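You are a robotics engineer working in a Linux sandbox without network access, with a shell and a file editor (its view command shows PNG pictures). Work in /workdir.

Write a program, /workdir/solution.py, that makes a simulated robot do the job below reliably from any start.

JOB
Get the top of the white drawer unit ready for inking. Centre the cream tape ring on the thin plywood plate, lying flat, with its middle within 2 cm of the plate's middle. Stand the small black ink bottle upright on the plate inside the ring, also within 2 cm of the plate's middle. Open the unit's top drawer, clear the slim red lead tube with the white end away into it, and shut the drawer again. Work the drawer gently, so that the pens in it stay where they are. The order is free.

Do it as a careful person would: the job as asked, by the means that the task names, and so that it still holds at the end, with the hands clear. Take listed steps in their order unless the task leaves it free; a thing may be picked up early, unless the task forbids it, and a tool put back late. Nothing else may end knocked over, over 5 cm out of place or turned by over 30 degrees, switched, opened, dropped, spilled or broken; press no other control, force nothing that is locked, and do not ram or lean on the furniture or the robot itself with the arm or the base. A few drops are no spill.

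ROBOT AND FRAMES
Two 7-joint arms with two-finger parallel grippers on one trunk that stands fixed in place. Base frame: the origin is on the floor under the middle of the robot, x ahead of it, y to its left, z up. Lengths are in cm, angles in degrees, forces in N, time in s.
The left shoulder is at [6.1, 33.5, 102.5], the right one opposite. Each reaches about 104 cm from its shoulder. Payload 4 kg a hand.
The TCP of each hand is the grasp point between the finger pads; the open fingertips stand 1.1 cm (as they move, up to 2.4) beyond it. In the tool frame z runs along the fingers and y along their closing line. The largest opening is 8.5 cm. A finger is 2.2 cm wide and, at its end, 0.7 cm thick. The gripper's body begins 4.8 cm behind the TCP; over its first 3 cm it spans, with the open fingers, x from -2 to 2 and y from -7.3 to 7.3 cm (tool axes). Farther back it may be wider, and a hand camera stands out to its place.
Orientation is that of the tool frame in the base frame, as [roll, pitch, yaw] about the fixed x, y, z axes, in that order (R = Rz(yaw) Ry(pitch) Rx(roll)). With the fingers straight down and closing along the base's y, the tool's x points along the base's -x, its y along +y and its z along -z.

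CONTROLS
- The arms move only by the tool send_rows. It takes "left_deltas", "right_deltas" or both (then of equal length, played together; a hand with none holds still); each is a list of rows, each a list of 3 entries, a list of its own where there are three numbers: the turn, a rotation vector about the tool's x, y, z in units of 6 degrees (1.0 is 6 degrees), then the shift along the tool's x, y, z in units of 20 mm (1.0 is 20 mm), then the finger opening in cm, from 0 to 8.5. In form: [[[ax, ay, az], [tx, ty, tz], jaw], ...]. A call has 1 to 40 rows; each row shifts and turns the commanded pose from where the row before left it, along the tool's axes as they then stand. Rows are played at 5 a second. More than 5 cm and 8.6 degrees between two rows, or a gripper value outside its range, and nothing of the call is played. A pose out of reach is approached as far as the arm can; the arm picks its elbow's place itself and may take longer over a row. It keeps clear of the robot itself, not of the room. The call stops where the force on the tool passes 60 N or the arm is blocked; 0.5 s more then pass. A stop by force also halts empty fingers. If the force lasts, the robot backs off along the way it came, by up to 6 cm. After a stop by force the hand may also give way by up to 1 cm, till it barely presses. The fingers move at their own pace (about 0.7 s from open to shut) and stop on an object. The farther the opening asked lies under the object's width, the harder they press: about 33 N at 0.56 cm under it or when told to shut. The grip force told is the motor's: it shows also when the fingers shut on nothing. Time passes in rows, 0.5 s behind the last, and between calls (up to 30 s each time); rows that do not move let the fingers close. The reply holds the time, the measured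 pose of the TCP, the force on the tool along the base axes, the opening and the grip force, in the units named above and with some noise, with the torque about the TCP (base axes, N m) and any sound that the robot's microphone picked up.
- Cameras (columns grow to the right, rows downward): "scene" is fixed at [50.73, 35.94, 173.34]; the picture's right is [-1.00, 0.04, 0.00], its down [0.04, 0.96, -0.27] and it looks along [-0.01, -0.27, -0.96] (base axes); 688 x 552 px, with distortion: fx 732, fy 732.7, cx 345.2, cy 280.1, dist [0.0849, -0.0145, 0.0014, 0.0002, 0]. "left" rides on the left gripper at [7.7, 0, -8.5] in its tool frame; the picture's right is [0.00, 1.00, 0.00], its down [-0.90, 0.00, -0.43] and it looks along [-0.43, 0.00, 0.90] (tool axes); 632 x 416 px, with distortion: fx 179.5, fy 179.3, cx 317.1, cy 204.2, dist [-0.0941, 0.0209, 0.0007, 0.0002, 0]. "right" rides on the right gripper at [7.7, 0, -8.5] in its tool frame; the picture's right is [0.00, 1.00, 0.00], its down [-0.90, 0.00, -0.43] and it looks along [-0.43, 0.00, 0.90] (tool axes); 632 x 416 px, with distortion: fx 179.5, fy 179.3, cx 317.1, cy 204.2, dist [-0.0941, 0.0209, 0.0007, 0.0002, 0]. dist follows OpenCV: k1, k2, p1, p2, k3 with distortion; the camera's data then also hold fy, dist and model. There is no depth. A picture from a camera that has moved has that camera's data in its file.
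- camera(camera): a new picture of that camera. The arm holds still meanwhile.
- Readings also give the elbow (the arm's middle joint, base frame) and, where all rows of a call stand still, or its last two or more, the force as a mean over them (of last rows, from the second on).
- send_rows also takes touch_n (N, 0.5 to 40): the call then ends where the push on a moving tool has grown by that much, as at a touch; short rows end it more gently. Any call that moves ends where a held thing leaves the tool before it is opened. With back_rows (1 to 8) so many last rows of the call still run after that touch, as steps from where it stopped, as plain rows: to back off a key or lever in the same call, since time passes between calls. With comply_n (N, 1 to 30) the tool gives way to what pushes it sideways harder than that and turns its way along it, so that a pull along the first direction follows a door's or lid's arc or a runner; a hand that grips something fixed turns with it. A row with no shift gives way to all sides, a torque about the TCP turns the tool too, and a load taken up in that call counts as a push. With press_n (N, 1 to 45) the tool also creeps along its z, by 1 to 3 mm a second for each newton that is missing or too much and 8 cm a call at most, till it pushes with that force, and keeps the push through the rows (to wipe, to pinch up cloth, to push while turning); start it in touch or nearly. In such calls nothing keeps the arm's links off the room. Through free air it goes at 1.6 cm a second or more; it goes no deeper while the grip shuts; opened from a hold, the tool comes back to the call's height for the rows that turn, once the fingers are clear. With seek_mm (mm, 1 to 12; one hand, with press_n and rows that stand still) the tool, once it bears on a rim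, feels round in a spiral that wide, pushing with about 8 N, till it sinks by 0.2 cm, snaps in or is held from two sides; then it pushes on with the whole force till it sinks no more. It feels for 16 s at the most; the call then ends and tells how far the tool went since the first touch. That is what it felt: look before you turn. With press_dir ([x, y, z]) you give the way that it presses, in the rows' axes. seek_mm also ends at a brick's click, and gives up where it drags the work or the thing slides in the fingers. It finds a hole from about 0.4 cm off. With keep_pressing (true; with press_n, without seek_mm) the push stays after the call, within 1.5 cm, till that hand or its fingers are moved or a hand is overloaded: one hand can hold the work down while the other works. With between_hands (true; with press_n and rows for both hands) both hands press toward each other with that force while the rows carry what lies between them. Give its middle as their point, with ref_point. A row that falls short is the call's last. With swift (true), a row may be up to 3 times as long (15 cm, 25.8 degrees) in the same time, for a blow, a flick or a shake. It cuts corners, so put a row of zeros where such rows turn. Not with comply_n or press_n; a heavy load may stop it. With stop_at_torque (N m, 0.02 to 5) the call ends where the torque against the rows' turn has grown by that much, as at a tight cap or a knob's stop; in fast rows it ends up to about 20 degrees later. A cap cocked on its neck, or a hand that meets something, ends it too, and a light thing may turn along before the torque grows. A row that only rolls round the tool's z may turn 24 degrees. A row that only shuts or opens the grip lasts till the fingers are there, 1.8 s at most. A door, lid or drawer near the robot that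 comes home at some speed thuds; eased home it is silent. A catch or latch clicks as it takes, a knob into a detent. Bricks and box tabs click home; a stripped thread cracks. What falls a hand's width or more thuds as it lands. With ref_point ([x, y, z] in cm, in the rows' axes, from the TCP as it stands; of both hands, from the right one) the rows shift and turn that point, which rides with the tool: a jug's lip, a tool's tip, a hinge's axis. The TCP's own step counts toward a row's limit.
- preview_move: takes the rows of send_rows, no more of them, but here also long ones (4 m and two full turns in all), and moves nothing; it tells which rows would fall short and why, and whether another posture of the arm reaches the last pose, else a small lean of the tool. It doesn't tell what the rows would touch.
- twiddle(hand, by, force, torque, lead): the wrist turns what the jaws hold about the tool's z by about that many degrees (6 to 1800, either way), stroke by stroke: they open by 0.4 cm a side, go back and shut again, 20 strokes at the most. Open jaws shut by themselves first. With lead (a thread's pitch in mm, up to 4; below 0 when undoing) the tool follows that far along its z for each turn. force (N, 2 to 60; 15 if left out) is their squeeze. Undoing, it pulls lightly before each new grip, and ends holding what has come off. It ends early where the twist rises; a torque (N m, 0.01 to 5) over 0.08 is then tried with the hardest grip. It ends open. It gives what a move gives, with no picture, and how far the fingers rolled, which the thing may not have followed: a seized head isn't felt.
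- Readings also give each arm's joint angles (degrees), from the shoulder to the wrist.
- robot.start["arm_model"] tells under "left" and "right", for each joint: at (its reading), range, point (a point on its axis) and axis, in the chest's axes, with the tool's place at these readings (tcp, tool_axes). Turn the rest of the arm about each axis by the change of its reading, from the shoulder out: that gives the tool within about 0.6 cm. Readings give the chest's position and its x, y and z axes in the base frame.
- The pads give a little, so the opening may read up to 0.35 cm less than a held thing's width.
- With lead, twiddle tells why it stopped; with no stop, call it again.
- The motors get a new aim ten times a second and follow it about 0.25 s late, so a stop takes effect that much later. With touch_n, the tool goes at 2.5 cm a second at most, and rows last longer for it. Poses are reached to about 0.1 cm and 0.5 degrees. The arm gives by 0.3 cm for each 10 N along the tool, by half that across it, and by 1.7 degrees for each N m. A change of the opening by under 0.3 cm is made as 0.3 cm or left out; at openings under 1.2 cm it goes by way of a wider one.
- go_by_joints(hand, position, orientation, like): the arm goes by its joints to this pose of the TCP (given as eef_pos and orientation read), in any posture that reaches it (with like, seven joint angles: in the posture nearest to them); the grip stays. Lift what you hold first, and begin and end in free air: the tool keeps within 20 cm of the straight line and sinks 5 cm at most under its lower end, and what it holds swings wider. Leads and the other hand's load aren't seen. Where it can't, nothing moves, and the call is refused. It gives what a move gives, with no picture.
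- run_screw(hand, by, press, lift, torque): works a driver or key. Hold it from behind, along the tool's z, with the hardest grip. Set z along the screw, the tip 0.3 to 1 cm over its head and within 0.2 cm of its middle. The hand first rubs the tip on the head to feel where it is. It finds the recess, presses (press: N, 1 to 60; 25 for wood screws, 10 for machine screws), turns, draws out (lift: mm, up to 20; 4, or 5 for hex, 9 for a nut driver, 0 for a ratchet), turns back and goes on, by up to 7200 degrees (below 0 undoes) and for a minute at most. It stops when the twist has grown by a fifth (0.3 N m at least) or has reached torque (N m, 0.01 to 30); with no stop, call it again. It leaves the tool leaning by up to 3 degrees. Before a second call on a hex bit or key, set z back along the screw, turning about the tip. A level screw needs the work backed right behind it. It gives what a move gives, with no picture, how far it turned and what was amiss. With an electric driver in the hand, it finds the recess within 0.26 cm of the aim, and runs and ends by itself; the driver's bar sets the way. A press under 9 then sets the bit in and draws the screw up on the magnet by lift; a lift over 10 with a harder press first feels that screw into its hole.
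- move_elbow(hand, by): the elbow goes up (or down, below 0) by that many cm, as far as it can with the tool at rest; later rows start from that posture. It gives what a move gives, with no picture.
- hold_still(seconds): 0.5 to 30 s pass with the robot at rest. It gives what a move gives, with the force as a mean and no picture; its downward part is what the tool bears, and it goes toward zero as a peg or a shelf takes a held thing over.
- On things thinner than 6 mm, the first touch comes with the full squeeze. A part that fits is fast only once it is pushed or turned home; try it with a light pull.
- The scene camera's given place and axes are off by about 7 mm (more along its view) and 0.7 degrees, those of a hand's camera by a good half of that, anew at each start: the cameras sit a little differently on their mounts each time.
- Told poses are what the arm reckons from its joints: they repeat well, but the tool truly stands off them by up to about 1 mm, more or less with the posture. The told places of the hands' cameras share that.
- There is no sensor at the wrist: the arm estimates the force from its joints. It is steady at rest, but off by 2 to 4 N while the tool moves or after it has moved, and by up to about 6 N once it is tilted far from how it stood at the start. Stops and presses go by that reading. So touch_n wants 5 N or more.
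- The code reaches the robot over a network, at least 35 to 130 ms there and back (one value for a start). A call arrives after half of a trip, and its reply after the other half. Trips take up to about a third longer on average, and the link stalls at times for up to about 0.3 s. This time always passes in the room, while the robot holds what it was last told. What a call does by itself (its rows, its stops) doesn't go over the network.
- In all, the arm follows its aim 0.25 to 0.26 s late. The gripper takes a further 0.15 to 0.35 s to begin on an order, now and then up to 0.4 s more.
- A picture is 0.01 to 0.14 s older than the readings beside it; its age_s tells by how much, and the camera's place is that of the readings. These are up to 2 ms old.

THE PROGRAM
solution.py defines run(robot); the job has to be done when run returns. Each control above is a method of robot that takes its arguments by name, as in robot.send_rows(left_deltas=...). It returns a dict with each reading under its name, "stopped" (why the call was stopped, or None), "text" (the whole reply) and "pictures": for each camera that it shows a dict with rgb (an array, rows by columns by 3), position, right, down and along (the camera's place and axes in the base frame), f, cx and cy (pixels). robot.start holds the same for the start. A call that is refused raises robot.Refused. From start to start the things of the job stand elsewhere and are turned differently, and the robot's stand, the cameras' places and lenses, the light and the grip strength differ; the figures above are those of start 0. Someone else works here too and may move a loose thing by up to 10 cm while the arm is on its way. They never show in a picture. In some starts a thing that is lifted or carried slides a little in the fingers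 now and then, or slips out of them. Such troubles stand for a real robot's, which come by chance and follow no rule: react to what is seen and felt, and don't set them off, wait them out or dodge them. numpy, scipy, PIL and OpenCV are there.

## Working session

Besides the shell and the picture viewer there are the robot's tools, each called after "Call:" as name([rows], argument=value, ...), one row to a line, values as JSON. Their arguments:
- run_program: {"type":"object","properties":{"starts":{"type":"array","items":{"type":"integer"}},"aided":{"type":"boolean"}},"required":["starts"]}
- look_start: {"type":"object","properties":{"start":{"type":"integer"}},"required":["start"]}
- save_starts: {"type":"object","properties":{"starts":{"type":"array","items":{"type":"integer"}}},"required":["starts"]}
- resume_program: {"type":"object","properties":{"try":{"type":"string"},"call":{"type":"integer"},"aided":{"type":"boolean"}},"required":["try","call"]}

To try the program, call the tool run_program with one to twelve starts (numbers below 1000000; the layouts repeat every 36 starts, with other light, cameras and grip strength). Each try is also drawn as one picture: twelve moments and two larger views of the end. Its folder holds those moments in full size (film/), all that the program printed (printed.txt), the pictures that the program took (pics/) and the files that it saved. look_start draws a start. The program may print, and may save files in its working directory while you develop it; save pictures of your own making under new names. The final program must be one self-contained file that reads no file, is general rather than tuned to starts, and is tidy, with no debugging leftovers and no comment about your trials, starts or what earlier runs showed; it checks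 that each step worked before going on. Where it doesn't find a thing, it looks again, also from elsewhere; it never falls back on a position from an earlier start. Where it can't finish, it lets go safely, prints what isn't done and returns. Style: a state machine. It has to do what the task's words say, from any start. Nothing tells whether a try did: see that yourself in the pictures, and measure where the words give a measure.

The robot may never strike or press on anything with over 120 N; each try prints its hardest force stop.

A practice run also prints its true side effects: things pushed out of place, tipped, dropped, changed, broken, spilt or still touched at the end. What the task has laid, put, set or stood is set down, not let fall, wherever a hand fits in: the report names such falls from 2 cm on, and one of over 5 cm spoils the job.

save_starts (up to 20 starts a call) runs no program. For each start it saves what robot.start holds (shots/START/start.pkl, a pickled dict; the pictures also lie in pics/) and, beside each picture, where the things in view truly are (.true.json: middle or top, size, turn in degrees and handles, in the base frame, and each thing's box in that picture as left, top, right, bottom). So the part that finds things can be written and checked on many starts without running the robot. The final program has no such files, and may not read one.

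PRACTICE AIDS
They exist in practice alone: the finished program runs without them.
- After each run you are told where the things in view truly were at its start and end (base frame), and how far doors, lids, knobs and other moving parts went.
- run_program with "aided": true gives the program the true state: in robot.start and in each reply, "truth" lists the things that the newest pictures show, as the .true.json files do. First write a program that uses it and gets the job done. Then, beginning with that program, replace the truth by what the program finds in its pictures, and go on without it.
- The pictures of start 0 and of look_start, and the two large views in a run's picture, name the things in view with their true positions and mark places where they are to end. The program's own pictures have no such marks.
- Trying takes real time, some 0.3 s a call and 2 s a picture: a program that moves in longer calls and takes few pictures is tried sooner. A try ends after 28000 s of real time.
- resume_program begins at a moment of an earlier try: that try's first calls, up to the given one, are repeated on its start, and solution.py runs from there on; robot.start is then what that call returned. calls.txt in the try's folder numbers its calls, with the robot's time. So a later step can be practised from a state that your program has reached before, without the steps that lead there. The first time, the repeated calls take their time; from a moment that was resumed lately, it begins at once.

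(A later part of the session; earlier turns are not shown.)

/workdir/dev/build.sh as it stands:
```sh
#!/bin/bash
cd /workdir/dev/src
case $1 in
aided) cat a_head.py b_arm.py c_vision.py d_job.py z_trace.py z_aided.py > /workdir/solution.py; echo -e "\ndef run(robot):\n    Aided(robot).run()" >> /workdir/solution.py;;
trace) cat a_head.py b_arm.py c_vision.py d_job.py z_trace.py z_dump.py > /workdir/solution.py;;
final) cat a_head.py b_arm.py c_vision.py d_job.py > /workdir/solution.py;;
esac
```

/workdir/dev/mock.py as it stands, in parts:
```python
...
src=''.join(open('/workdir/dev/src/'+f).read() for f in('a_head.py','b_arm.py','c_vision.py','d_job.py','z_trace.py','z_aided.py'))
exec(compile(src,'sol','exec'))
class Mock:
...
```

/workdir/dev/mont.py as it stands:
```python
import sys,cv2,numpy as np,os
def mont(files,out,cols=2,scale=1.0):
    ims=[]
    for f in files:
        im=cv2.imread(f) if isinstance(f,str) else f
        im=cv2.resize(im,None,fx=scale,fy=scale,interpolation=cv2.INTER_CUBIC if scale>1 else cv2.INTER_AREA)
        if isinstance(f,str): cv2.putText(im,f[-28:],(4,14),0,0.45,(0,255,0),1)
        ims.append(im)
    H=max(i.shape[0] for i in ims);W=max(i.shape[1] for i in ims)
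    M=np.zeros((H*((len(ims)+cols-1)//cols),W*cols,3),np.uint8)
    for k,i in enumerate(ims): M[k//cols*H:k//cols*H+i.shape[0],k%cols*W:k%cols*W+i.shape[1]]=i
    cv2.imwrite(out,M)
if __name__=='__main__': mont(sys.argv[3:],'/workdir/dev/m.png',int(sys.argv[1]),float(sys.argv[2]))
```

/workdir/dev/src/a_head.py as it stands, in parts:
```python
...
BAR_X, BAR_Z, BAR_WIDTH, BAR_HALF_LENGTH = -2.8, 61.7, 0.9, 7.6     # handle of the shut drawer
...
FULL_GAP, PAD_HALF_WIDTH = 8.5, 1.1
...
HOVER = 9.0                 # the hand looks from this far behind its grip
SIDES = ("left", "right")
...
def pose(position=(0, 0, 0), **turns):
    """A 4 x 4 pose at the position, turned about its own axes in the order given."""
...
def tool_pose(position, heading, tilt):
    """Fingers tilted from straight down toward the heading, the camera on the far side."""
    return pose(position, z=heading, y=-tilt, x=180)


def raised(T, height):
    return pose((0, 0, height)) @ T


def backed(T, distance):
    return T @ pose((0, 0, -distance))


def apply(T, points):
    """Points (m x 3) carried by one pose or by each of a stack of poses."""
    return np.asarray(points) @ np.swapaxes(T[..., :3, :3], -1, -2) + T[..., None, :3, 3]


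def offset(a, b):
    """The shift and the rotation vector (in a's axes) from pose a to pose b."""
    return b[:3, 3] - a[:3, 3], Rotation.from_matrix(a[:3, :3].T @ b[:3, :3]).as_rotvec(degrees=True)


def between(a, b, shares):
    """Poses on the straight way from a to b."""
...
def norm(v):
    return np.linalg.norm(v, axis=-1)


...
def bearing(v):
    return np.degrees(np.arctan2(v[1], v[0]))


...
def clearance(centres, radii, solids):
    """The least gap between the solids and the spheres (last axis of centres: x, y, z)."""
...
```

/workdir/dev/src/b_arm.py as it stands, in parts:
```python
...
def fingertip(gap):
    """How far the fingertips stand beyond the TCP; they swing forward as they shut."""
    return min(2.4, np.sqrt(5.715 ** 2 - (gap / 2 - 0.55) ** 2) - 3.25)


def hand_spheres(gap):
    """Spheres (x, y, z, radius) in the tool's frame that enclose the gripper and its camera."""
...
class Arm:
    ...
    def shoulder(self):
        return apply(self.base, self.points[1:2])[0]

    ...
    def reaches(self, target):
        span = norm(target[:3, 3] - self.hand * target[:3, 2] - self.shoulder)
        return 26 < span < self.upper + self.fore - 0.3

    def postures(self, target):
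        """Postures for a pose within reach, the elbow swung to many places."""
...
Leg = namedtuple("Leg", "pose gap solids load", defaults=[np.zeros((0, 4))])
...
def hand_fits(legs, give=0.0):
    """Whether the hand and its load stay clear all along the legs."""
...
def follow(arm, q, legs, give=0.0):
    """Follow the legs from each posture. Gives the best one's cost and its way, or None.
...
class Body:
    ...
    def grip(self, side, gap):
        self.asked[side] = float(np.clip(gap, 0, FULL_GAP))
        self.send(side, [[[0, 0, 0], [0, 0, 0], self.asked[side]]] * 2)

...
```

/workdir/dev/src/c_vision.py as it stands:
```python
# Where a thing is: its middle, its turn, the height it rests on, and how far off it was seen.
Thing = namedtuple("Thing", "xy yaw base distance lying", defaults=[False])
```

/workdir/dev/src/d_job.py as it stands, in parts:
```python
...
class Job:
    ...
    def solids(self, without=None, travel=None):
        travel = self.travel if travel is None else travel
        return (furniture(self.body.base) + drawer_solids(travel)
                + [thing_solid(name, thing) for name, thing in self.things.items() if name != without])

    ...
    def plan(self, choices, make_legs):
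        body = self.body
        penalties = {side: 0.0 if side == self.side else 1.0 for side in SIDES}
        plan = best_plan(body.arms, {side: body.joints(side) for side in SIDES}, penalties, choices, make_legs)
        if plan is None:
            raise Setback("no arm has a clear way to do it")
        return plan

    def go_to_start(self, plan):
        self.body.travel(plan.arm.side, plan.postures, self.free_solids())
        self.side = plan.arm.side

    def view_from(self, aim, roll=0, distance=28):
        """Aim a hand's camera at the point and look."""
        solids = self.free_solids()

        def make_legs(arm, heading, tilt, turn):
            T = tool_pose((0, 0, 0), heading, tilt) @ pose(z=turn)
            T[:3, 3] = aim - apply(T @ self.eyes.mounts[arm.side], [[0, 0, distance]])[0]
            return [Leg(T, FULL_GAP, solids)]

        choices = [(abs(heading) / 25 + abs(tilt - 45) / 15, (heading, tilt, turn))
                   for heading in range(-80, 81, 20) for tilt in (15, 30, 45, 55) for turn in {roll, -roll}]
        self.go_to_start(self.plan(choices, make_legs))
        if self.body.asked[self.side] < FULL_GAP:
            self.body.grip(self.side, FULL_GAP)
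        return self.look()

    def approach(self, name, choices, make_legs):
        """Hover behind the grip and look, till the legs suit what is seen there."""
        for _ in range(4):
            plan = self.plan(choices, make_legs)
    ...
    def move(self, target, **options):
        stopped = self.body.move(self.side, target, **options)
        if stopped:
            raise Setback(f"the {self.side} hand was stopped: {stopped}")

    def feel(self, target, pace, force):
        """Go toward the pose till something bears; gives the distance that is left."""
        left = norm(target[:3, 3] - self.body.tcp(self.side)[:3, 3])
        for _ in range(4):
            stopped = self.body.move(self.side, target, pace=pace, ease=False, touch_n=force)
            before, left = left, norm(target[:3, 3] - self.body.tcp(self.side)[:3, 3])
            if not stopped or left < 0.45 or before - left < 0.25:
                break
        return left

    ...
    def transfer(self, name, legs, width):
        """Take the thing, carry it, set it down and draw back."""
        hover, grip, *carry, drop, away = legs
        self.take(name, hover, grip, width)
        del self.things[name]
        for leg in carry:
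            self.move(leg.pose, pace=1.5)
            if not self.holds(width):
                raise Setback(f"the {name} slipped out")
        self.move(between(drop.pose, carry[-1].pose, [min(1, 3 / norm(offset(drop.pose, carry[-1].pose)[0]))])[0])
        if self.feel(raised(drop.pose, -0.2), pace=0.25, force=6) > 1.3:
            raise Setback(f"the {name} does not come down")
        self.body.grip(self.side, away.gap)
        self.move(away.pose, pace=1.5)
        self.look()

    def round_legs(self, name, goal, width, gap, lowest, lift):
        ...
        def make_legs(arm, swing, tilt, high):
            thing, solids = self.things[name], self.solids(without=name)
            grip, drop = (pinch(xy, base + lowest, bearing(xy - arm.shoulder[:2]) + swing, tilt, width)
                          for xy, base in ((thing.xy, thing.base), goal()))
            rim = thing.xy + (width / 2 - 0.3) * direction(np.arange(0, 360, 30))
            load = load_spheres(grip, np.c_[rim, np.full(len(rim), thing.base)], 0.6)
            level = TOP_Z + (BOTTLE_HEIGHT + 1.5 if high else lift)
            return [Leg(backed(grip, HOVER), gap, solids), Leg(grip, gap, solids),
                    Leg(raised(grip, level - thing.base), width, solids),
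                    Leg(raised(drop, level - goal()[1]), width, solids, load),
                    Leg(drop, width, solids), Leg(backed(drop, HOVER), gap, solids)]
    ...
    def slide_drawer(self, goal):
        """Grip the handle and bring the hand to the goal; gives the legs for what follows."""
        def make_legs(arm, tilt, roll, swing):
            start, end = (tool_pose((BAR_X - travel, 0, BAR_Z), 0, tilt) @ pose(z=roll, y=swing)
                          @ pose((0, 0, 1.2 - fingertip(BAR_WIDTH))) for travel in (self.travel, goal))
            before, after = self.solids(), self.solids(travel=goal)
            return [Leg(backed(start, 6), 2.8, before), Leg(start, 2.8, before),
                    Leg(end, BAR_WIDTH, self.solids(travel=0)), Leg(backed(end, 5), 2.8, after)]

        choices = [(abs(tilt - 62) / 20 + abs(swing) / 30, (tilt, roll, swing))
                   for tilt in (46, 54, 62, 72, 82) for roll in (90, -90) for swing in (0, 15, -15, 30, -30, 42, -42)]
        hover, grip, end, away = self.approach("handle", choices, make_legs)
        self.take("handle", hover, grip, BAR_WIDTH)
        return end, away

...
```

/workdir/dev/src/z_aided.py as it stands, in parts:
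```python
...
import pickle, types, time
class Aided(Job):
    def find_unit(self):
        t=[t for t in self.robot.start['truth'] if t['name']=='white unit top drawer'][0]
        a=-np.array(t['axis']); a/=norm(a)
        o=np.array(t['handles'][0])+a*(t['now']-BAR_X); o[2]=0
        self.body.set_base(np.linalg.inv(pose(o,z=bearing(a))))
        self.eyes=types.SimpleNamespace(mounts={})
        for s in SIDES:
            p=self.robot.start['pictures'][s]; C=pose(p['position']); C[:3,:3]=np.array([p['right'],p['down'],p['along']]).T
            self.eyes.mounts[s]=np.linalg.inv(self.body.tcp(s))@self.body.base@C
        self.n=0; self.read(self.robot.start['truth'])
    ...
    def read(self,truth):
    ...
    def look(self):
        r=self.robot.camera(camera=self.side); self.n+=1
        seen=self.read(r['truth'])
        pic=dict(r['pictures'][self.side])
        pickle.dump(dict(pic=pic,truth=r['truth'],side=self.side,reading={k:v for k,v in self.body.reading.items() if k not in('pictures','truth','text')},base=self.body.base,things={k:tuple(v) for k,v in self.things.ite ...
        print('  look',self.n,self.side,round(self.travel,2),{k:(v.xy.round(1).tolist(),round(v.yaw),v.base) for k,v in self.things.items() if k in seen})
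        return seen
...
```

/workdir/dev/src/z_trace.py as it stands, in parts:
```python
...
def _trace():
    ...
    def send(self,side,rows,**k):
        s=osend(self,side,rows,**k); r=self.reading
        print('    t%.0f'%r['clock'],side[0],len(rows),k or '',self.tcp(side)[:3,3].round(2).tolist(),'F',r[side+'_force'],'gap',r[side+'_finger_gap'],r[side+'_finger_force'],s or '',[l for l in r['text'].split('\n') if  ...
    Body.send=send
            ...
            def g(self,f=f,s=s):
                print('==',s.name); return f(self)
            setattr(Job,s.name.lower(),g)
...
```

View /workdir/dev/m.png

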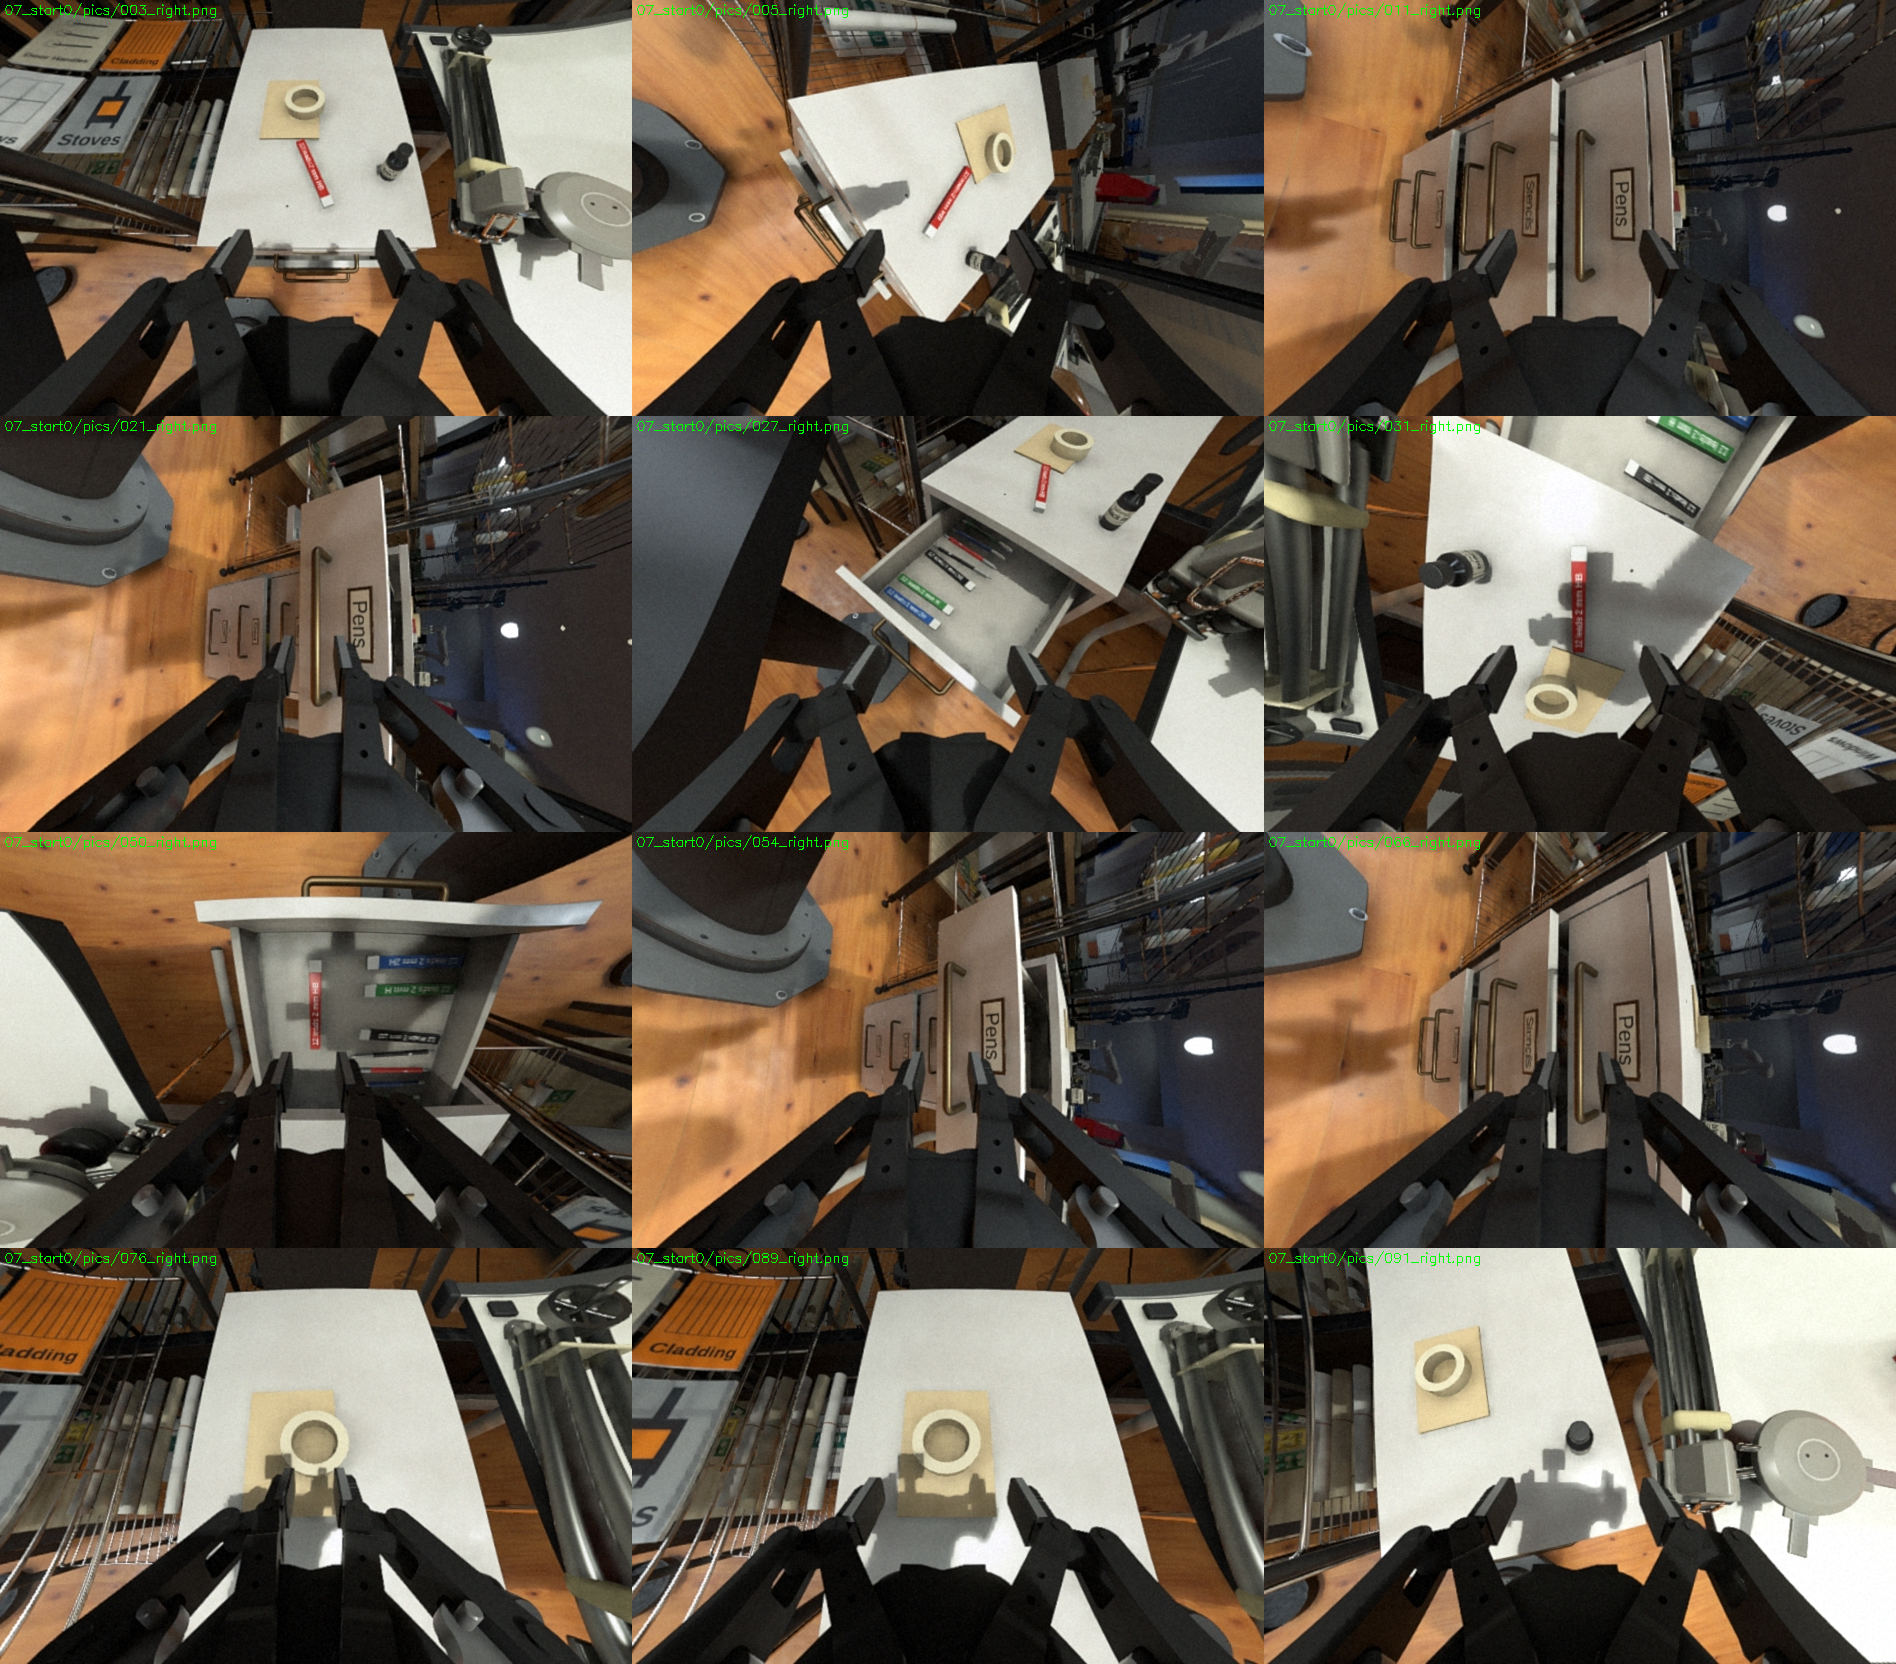

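```bash
cd /workdir/dev; python3 - <<'E'
s=open('src/d_job.py').read()
s=s.replace("""        self.side = plan.arm.side

    def view_from""","""        self.side = plan.arm.side
        if self.body.asked[self.side] < FULL_GAP:
            self.body.grip(self.side, FULL_GAP)

    def view_from""")
s=s.replace("""        if self.body.asked[self.side] < FULL_GAP:
            self.body.grip(self.side, FULL_GAP)
        return self.look()""","""        return self.look()""")
s=s.replace("""            if not stopped or left < 0.45 or before - left < 0.25:""","""            if not stopped or "left the tool" in stopped or left < 0.45 or before - left < 0.25:""")
s=s.replace("Leg(backed(grip, HOVER), gap, solids)","Leg(backed(grip, HOVER), FULL_GAP, solids)").replace("Leg(backed(start, 6), 2.8, before)","Leg(backed(start, 6), FULL_GAP, before)")
s=s.replace("""        self.move(between(drop.pose, carry[-1].pose, [min(1, 3 / norm(offset(drop.pose, carry[-1].pose)[0]))])[0])
""","""        self.look()
        self.things.pop(name, None)
        if carry[-1].pose[2, 3] > drop.pose[2, 3] + 4:
            self.move(raised(drop.pose, 3))
""")
open('src/d_job.py','w').write(s)
s=open('src/z_aided.py').read()
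s=s.replace("travel=self.travel,seen=seen)","travel=self.travel,seen=seen,state=self.now)")
s=s.replace("class Aided(Job):\n","class Aided(Job):\n    now=''\n")
s=s.replace("        print('  look'","        self.log=getattr(self,'log',{})\n        print('  look'")
open('src/z_aided.py','w').write(s)
s=open('src/z_trace.py').read()
s=s.replace("print('==',s.name); return f(self)","print('==',s.name); self.now=s.name; return f(self)")
s=s.replace("r[side+'_finger_force'],s or ''","r[side+'_finger_force'],(s or '')[:75]")
s+='''
import builtins as _b
_log=open('log.txt','w')
def print(*a):
    _b.print(*a,file=_log,flush=True)
    if not str(a[0]).startswith((' ','==')): _b.print(*a)
'''
open('src/z_trace.py','w').write(s)
s=open('mock.py').read()
s=s.replace("exec(compile(src","src=src[:src.index('import builtins as _b')]+src[src.index('# ---- development stand-in'):]\nexec(compile(src")
open('mock.py','w').write(s)
E
./build.sh aided; time python3 mock.py 0
```

```text
0 t150 cpu2 hops22 r r OPEN:r[62,-90,30] STOW:r[40,45,0] STOW:r[0,0,0,0,[-10.2,-6.5],180,F] SHUT:r[54,-90,30] CENT:r[0,48,F] STAN:r[0,34,F] r <The job is done.>
1 t148 cpu2 hops18 r r OPEN:r[62,-90,0] STOW:r[0,45,0] STOW:l[180,0,0,0,[-11.7,-6.5],0,F] SHUT:l[62,90,0] CENT:l[0,0,F] STAN:l[0,0,F] l <The job is done.>
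2 t156 cpu3 hops23 r r OPEN:r[62,-90,15] STOW:r[20,45,0] STOW:l[180,0,0,0,[-10.2,-6.5],180,F] SHUT:l[54,-90,0] CENT:l[30,24,F] STAN:l[30,12,F] l <The job is done.>
3 t161 cpu3 hops26 r r OPEN:r[62,-90,30] STOW:r[40,45,0] STOW:l[0,0,0,0,[-10.2,-6.5],180,F] SHUT:l[46,-90,0] CENT:l[0,12,F] STAN:l[0,12,F] l <The job is done.>
4 t163 cpu3 hops22 r r OPEN:r[62,-90,30] STOW:l[0,45,0] STOW:l[0,0,0,0,[-10.2,-6.5],180,F] SHUT:l[46,-90,0] CENT:l[0,12,F] STAN:l[0,12,F] l <The job is done.>
5 t145 cpu2 hops18 r r OPEN:r[46,-90,0] STOW:r[0,45,0] STOW:r[180,22,0,0,[-8.7,-6.5],0,F] SHUT:r[46,-90,0] CENT:r[0,48,F] STAN:r[-30,53,F] r <The job is done.>
6 t152 cpu2 hops22 r r OPEN:r[62,-90,30] STOW:l[0,45,0] STOW:l[180,12,0,0,[-10.2,-6.5],0,F] SHUT:l[46,90,0] CENT:l[0,12,F] STAN:l[0,0,F] l <The job is done.>
7 t154 cpu2 hops27 r r OPEN:r[62,-90,30] STOW:r[40,45,0] STOW:r[180,12,0,0,[-10.2,-6.5],0,F] SHUT:r[54,90,-30] CENT:r[0,42,F] STAN:r[0,42,F] r <The job is done.>
8 t153 cpu3 hops21 r r OPEN:r[62,-90,30] STOW:r[0,30,0] STOW:l[180,0,0,0,[-10.2,-6.5],180,F] SHUT:l[46,-90,0] CENT:l[0,12,F] STAN:l[0,12,F] l <The job is done.>
9 t142 cpu2 hops21 r r OPEN:r[62,-90,15] STOW:r[20,45,0] STOW:r[0,12,0,0,[-10.2,-6.5],0,F] SHUT:r[62,90,-15] CENT:r[0,42,F] STAN:r[0,42,F] r <The job is done.>
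10 t84 cpu3 hops17 r r <OPEN_DRAWER: no arm has a clear way to do it> r CENT:r[0,48,F] STAN:l[0,24,F] <OPEN_DRAWER: no arm has a clear way to do it> l <OPEN_DRAWER: no arm has a clear way to do it> l <OPEN_DRAWER: no arm has a clear way to do it> l <OPEN_DRAWER: no arm has a clear way to do it> l <Not done: the lead tube is not in the drawer; the drawer is not shut.>
11 t162 cpu3 hops24 r r OPEN:r[62,-90,30] STOW:r[40,45,0] STOW:l[180,0,0,0,[-10.2,-6.5],180,F] SHUT:l[46,-90,0] CENT:l[0,12,F] STAN:l[0,12,F] l <The job is done.>
12 t163 cpu4 hops27 r r OPEN:r[62,-90,30] STOW:r[40,45,0] STOW:l[180,0,0,0,[-10.2,-6.5],180,F] SHUT:l[46,-90,0] CENT:l[15,12,F] STAN:l[0,12,F] l <The job is done.>
13 t165 cpu4 hops27 r r OPEN:r[62,-90,30] STOW:r[0,30,0] STOW:l[180,0,0,0,[-10.2,-6.5],180,F] SHUT:l[46,-90,0] CENT:l[0,12,F] STAN:l[0,12,F] l <The job is done.>
14 t152 cpu3 hops23 r r OPEN:r[62,-90,30] STOW:l[0,45,0] STOW:l[180,12,2,0,[-10.2,-6.5],0,F] SHUT:l[46,90,0] CENT:l[0,12,F] STAN:l[0,12,F] l <The job is done.>
15 t145 cpu2 hops19 r r OPEN:r[62,-90,30] STOW:r[40,45,0] STOW:r[0,0,0,0,[-10.2,-6.5],180,F] SHUT:r[54,-90,30] CENT:r[0,48,F] STAN:r[0,42,F] r <The job is done.>
16 t143 cpu2 hops18 r r OPEN:r[62,-90,30] STOW:r[0,30,0] STOW:r[0,12,0,0,[-10.2,-6.5],0,F] SHUT:r[54,90,-30] CENT:r[15,61,F] STAN:r[0,48,F] r <The job is done.>
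17 t75 cpu2 hops10 r r <OPEN_DRAWER: no arm has a clear way to do it> r CENT:r[0,42,F] STAN:r[-30,48,F] <OPEN_DRAWER: no arm has a clear way to do it> r <OPEN_DRAWER: no arm has a clear way to do it> r <OPEN_DRAWER: no arm has a clear way to do it> r <OPEN_DRAWER: no arm has a clear way to do it> r <Not done: the lead tube is not in the drawer; the drawer is not shut.>
18 t151 cpu2 hops23 r r OPEN:r[62,-90,30] STOW:r[40,45,0] STOW:r[180,12,0,0,[-10.2,-6.5],0,F] SHUT:r[54,90,-30] CENT:r[0,42,F] STAN:r[0,42,F] r <The job is done.>
19 t138 cpu1 hops19 r r OPEN:r[62,90,-30] STOW:r[40,45,0] STOW:r[0,12,0,0,[-10.2,-6.5],0,F] SHUT:r[54,90,-30] CENT:r[0,34,F] STAN:r[0,34,F] r <The job is done.>
20 t154 cpu3 hops22 r r OPEN:r[62,-90,30] STOW:r[40,45,0] STOW:r[0,0,0,0,[-10.2,-6.5],180,F] SHUT:r[54,-90,30] CENT:r[0,48,F] STAN:r[0,34,F] r <The job is done.>
21 t161 cpu3 hops26 r r OPEN:r[62,-90,30] STOW:r[40,45,0] STOW:l[180,0,0,0,[-10.2,-6.5],180,F] SHUT:l[46,-90,0] CENT:l[0,12,F] STAN:l[0,12,F] l <The job is done.>
22 t150 cpu3 hops26 r r OPEN:r[62,-90,30] STOW:r[0,30,0] STOW:r[180,22,0,0,[-8.7,-6.5],0,F] SHUT:r[54,90,-30] CENT:r[0,53,F] STAN:r[0,53,F] r <The job is done.>
23 t152 cpu2 hops25 r r OPEN:r[62,-90,30] STOW:r[40,45,0] STOW:r[0,12,0,0,[-10.2,-6.5],0,F] SHUT:r[54,90,-30] CENT:r[0,42,F] STAN:r[0,42,F] r <The job is done.>
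24 t150 cpu3 hops22 r r OPEN:r[62,-90,30] STOW:r[40,45,0] STOW:r[0,12,0,0,[-10.2,-6.5],0,F] SHUT:r[54,90,-30] CENT:r[0,42,F] STAN:r[0,42,F] r <The job is done.>
25 t148 cpu3 hops20 r r OPEN:r[62,-90,30] STOW:r[40,45,0] STOW:r[0,0,0,0,[-10.2,-6.5],180,F] SHUT:r[54,-90,30] CENT:r[0,42,F] STAN:r[0,34,F] r <The job is done.>
26 t146 cpu2 hops21 r r OPEN:r[62,90,-30] STOW:r[0,30,0] STOW:l[0,0,0,0,[-10.2,-6.5],180,F] SHUT:l[46,-90,0] CENT:l[15,12,F] STAN:l[0,12,F] l <The job is done.>
27 t160 cpu4 hops28 r r OPEN:r[62,-90,30] STOW:r[40,45,0] STOW:r[0,12,0,0,[-10.2,-6.5],0,F] SHUT:r[54,90,-30] CENT:r[0,42,F] STAN:r[0,42,F] r <The job is done.>
28 t138 cpu2 hops17 r r OPEN:r[62,90,-30] STOW:r[40,45,0] STOW:r[180,0,0,0,[-11.7,-6.5],0,F] SHUT:r[54,90,-30] CENT:r[0,34,F] STAN:r[0,34,F] r <The job is done.>
29 t161 cpu4 hops33 r r OPEN:r[62,-90,30] STOW:r[0,30,0] STOW:r[180,12,0,0,[-10.2,-6.5],0,F] SHUT:r[54,90,-30] CENT:r[15,57,F] STAN:r[0,48,F] r <The job is done.>
30 t75 cpu3 hops9 r r <OPEN_DRAWER: no arm has a clear way to do it> r CENT:r[0,34,F] STAN:r[-15,34,F] <OPEN_DRAWER: no arm has a clear way to do it> r <OPEN_DRAWER: no arm has a clear way to do it> r <OPEN_DRAWER: no arm has a clear way to do it> r <OPEN_DRAWER: no arm has a clear way to do it> r <Not done: the lead tube is not in the drawer; the drawer is not shut.>
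31 t150 cpu3 hops18 r r OPEN:r[62,-90,30] STOW:l[0,45,0] STOW:l[0,12,0,0,[-10.2,-6.5],0,F] SHUT:l[46,90,-15] CENT:l[0,0,F] STAN:l[0,0,F] l <The job is done.>
32 t166 cpu5 hops26 r r OPEN:r[62,-90,30] STOW:r[40,45,0] STOW:l[0,0,0,0,[-10.2,-6.5],180,F] SHUT:l[46,-90,0] CENT:l[0,12,F] STAN:l[0,12,F] l <The job is done.>
33 t155 cpu3 hops25 r r OPEN:r[62,-90,15] STOW:r[20,45,0] STOW:l[180,0,0,0,[-10.2,-6.5],180,F] SHUT:l[54,-90,0] CENT:l[30,24,F] STAN:l[30,12,F] l <The job is done.>
34 t148 cpu2 hops20 r r OPEN:r[62,-90,30] STOW:r[40,45,0] STOW:r[180,0,0,0,[-10.2,-6.5],180,F] SHUT:r[54,-90,30] CENT:r[0,42,F] STAN:r[0,42,F] r <The job is done.>
35 t148 cpu2 hops20 r r OPEN:r[62,-90,30] STOW:r[40,45,0] STOW:r[180,12,0,0,[-10.2,-6.5],0,F] SHUT:r[54,90,-30] CENT:r[0,42,F] STAN:r[0,42,F] r <The job is done.>
real	0m51.204s
user	1m39.584s
sys	0m1.567s
```

```bash
cd /workdir/dev; cat > t.py <<'E'
from mock import *
import mock
for s in (5,10,17,30,2,1):
    m=Mock(s); j=Aided(m); j.find_unit()
    print(s,'base in unit',j.body.base[:3,3].round(1),round(bearing(j.body.base[:,0])),[a.shoulder.round(1) for a in j.body.arms.values()])
    for goal in (22,):
      for side in SIDES:
        arm=j.body.arms[side]
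        for tilt in (36,46,54,62):
          for swing in (0,30,-30,-42,42):
            roll=-90
            start, end = (tool_pose((BAR_X - travel, 0, BAR_Z), 0, tilt) @ pose(z=roll, y=swing) @ pose((0, 0, 1.2 - fingertip(BAR_WIDTH))) for travel in (j.travel, goal))
            before, after = j.solids(), j.solids(travel=goal)
            legs=[Leg(backed(start, 6), 8.5, before), Leg(start, 2.8, before), Leg(end, BAR_WIDTH, j.solids(travel=0)), Leg(backed(end, 5), 2.8, after)]
            if s in(10,17):
              r=all(arm.reaches(l.pose) for l in legs)
              q=arm.postures(legs[0].pose) if r else None
              print('  ',side,tilt,swing,r,hand_fits(legs[:1]),hand_fits(legs[:2]),hand_fits(legs),r and [bool(follow(arm,(q,np.zeros(len(q))),legs[:k])) for k in (1,2,3,4)])
E
python3 t.py | head -100
```

```text
5 base in unit [-64.9   3.    0. ] 0 [array([-59. ,  36.5, 102.5]), array([-59. , -30.5, 102.5])]
10 base in unit [-59.9 -12.    0. ] 0 [array([-53.7,  21.5, 102.5]), array([-53.8, -45.5, 102.5])]
   left 36 0 False True True True False
   left 36 30 True True True True [True, True, True, True]
   left 36 -30 False True True True False
   left 36 -42 False True True True False
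   left 36 42 True True True True [True, True, True, True]
   left 46 0 True True True False [True, True, False, False]
   left 46 30 True True True False [True, True, False, False]
   left 46 -30 False True True False False
   left 46 -42 False True True True False
   left 46 42 True True True False [True, True, False, False]
   left 54 0 True True True False [True, True, False, False]
   left 54 30 True True True False [True, True, False, False]
   left 54 -30 False True True False False
   left 54 -42 False True True False False
   left 54 42 True True True False [True, False, False, False]
   left 62 0 True True True False [True, True, False, False]
   left 62 30 True True True False [True, True, False, False]
   left 62 -30 False True True False False
   left 62 -42 True True True False [True, True, False, False]
   left 62 42 True True True False [True, False, False, False]
   right 36 0 True True True True [True, True, True, True]
   right 36 30 True True True True [True, True, True, True]
   right 36 -30 True True True True [True, True, True, True]
   right 36 -42 False True True True False
   right 36 42 True True True True [True, True, True, True]
   right 46 0 True True True False [True, True, False, False]
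   right 46 30 True True True False [True, True, False, False]
   right 46 -30 True True True False [True, True, False, False]
   right 46 -42 False True True True False
   right 46 42 True True True False [True, True, False, False]
   right 54 0 True True True False [True, True, False, False]
   right 54 30 True True True False [True, True, False, False]
   right 54 -30 True True True False [True, True, False, False]
   right 54 -42 False True True False False
   right 54 42 True True True False [True, False, False, False]
   right 62 0 True True True False [True, True, False, False]
   right 62 30 True True True False [True, True, False, False]
   right 62 -30 True True True False [True, True, False, False]
   right 62 -42 False True True False False
   right 62 42 True True True False [True, False, False, False]
17 base in unit [-59.9  -2.    0. ] 0 [array([-53.6,  31.4, 102.5]), array([-54.1, -35.5, 102.5])]
   left 36 0 True True True True [True, True, True, True]
   left 36 30 True True True True [True, True, True, True]
   left 36 -30 False True True True False
   left 36 -42 False True True True False
   left 36 42 True True True True [True, True, True, True]
   left 46 0 True True True False [True, True, False, False]
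   left 46 30 True True True False [True, True, False, False]
   left 46 -30 False True True False False
   left 46 -42 False True True True False
   left 46 42 True True True False [True, True, False, False]
   left 54 0 True True True False [True, True, False, False]
   left 54 30 True True True False [True, True, False, False]
   left 54 -30 False True True False False
   left 54 -42 True True True False [True, True, False, False]
   left 54 42 True True True False [True, False, False, False]
   left 62 0 True True True False [True, True, False, False]
   left 62 30 True True True False [True, True, False, False]
   left 62 -30 True True True False [True, True, False, False]
   left 62 -42 True True True False [True, True, False, False]
   left 62 42 True True True False [True, False, False, False]
   right 36 0 True True True True [True, True, True, True]
   right 36 30 False True True True False
   right 36 -30 True True True True [True, True, True, True]
   right 36 -42 True True True True [True, True, True, True]
   right 36 42 False True True True False
   right 46 0 True True True False [True, True, False, False]
   right 46 30 False True True False False
   right 46 -30 True True True False [True, True, False, False]
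   right 46 -42 True True True True [True, True, False, False]
   right 46 42 False True True False False
   right 54 0 True True True False [True, True, False, False]
   right 54 30 True True True False [True, True, False, False]
   right 54 -30 True True True False [True, True, False, False]
   right 54 -42 True True True False [True, True, False, False]
   right 54 42 True True True False [True, False, False, False]
   right 62 0 True True True False [True, True, False, False]
   right 62 30 True True True False [True, True, False, False]
   right 62 -30 True True True False [True, True, False, False]
   right 62 -42 True True True False [True, True, False, False]
   right 62 42 True True True False [True, False, False, False]
30 base in unit [-59.9   8.    0. ] 0 [array([-54. ,  41.5, 102.5]), array([-54.2, -25.5, 102.5])]
2 base in unit [-49.9  38.    0. ] -45 [array([-22. ,  57.5, 102.5]), array([-69.2,   9.9, 102.5])]
1 base in unit [-49.9  33.    0. ] -90 [array([-16.6,  27.4, 102.5]), array([-83.2,  26.6, 102.5])]
```

```bash
cd /workdir/dev; python3 mont.py 3 0.9 ../shots/{10,17,30}/pics/000_scene.png ../shots/{10,17,30}/pics/000_right.png ../shots/{10,17,30}/pics/000_left.png
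```

```text
(no output)
```

View /workdir/dev/m.png

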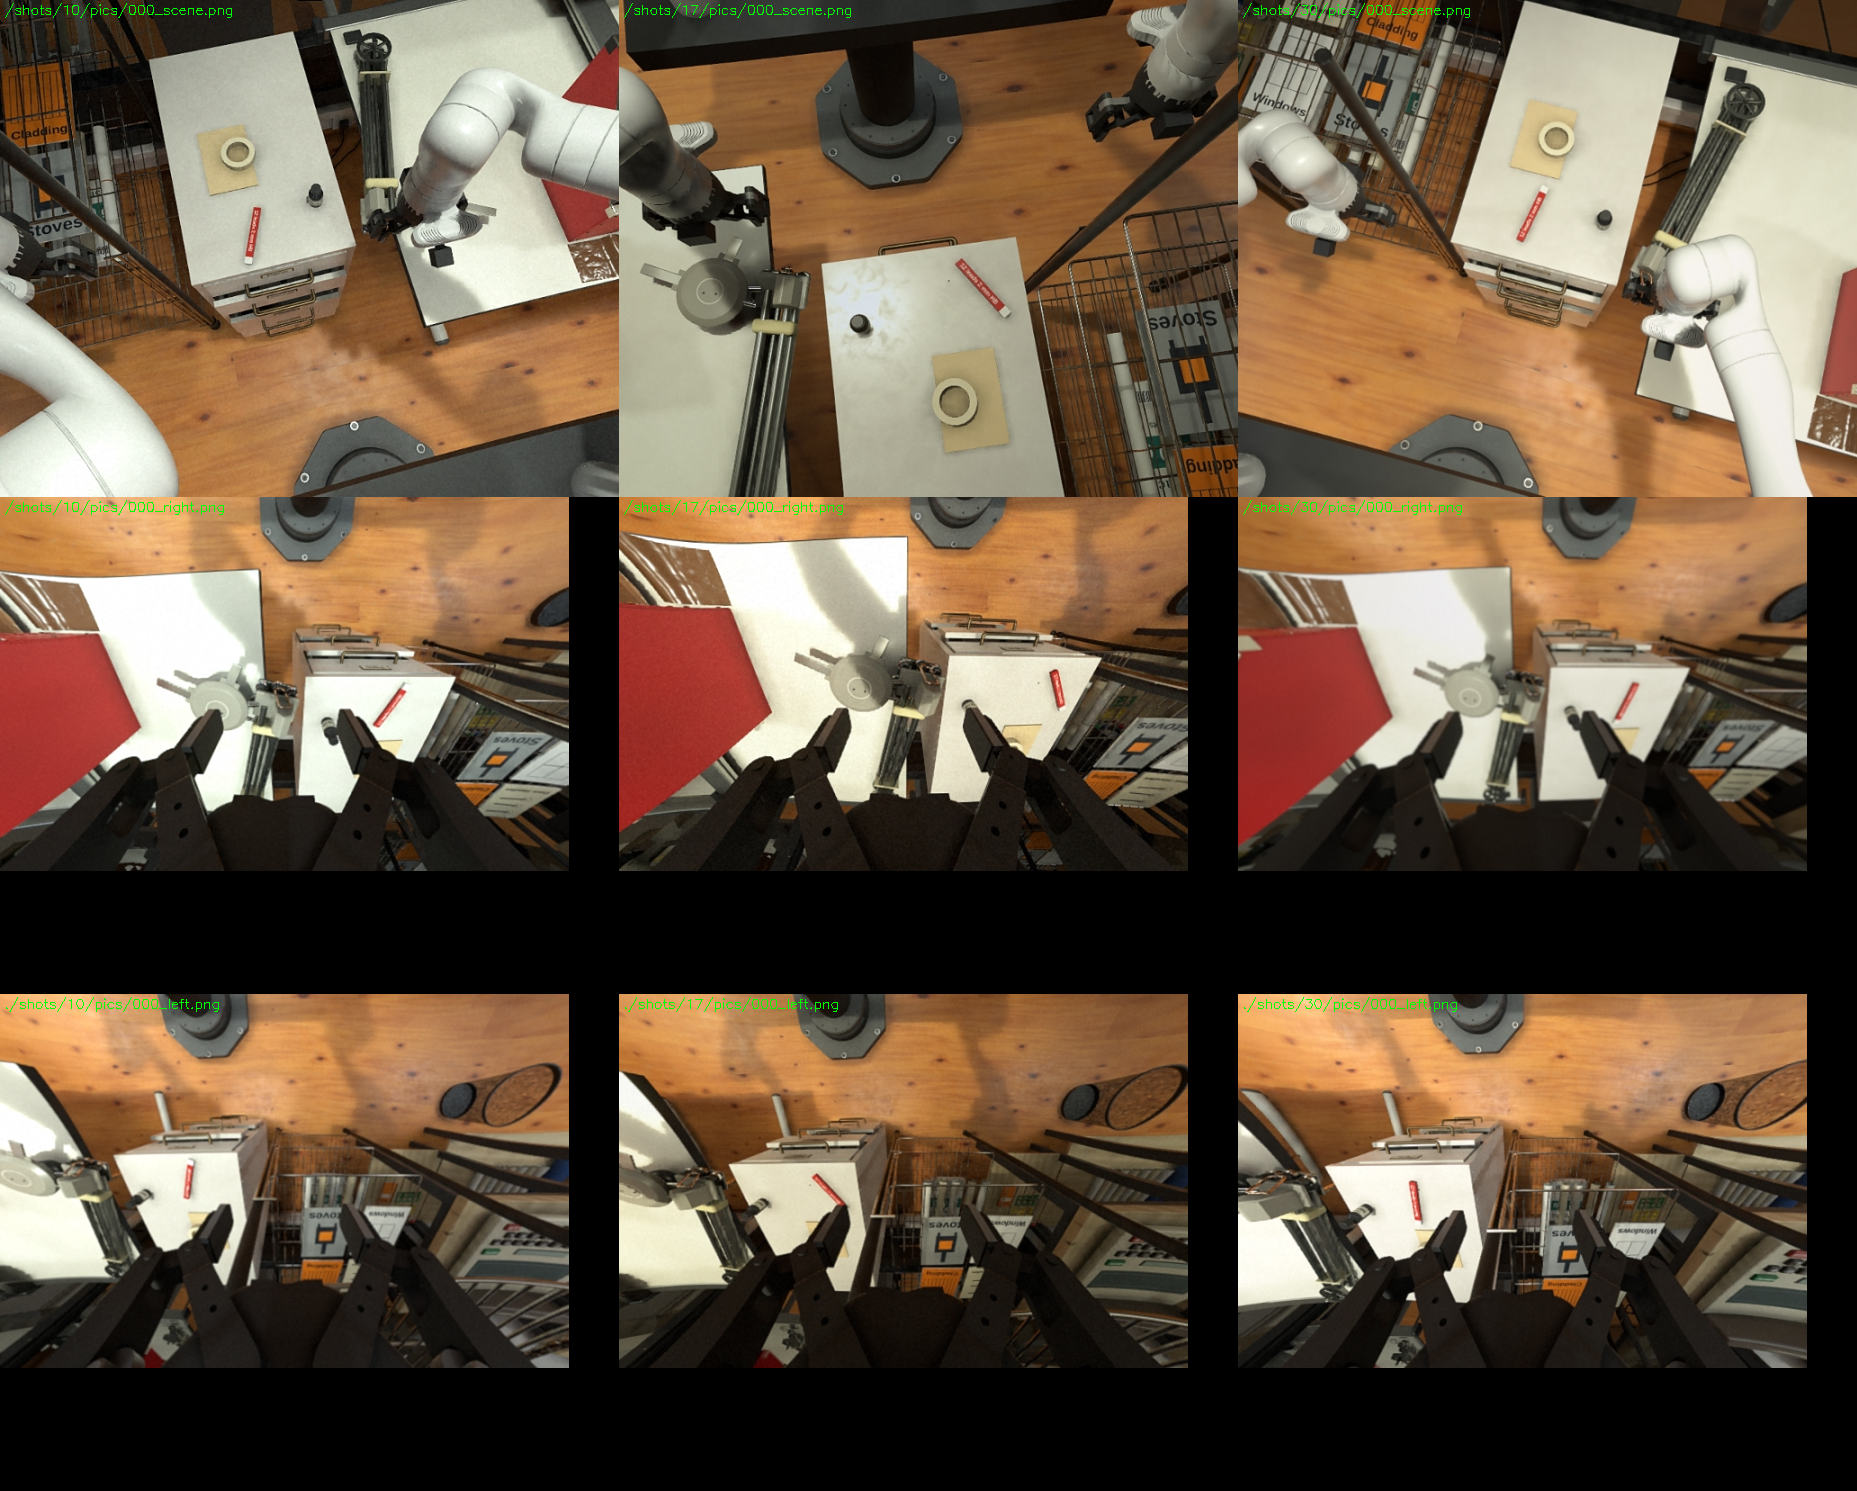

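```bash
cd /workdir/dev; cat > t.py <<'E'
from mock import *
m=Mock(17); j=Aided(m); j.find_unit()
for tilt in (30,36,41,46,54,62):
    out=[]
    for trav,gap,back in ((0,2.8,0),(0,.9,0),(0,8.5,6),(0,2.8,3),(22,.9,0),(22,2.8,5),(22,8.5,6)):
        T=backed(tool_pose((BAR_X - trav, 0, BAR_Z), 0, tilt) @ pose(z=-90) @ pose((0, 0, 1.2 - fingertip(BAR_WIDTH))),back)
        sp=hand_spheres(gap); out.append(round(float(clearance(apply(T,sp[:,:3]),sp[:,3],j.solids(travel=trav))),2))
    print(tilt,out)
E
python3 t.py
```

```text
30 [0.3, 0.71, 1.56, 1.8, 0.81, 2.88, 1.94]
36 [0.4, 1.16, 2.38, 2.16, 1.16, 1.24, 1.38]
41 [0.43, 1.14, 3.06, 2.4, 1.14, -0.69, -0.64]
46 [0.48, 1.14, 3.75, 2.64, -0.06, -2.41, -2.67]
54 [0.59, 1.15, 4.82, 3.02, -1.84, -4.11, -4.91]
62 [0.75, 1.2, 5.86, 3.4, -3.29, -6.7, -6.3]
```

```bash
cd /workdir/dev; sed -i 's/for tilt in (46, 54, 62, 72, 82) for roll/for tilt in (36, 46, 54, 62, 72) for roll/' src/d_job.py; ./build.sh aided; python3 mock.py 0 10 17 30 5
```

```text
10 t163 cpu4 hops24 r r OPEN:r[36,-90,0] STOW:r[0,45,0] STOW:l[0,0,0,0,[-11.7,-6.5],0,F] SHUT:l[36,-90,15] CENT:l[0,24,F] STAN:l[0,24,F] l <The job is done.>
17 t151 cpu3 hops16 r r OPEN:r[36,-90,0] STOW:r[0,45,0] STOW:r[0,12,0,0,[-10.2,-6.5],0,F] SHUT:r[36,-90,0] CENT:r[0,42,F] STAN:r[-30,48,F] r <The job is done.>
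30 t143 cpu2 hops15 r r OPEN:r[36,-90,-15] STOW:r[0,30,0] STOW:r[0,12,0,0,[-10.2,-6.5],0,F] SHUT:r[36,-90,-15] CENT:r[0,34,F] STAN:r[-15,34,F] r <The job is done.>
5 t145 cpu2 hops17 r r OPEN:r[36,-90,0] STOW:r[0,45,0] STOW:r[180,22,0,0,[-8.7,-6.5],0,F] SHUT:r[36,-90,-15] CENT:r[0,48,F] STAN:r[-30,53,F] r <The job is done.>
```

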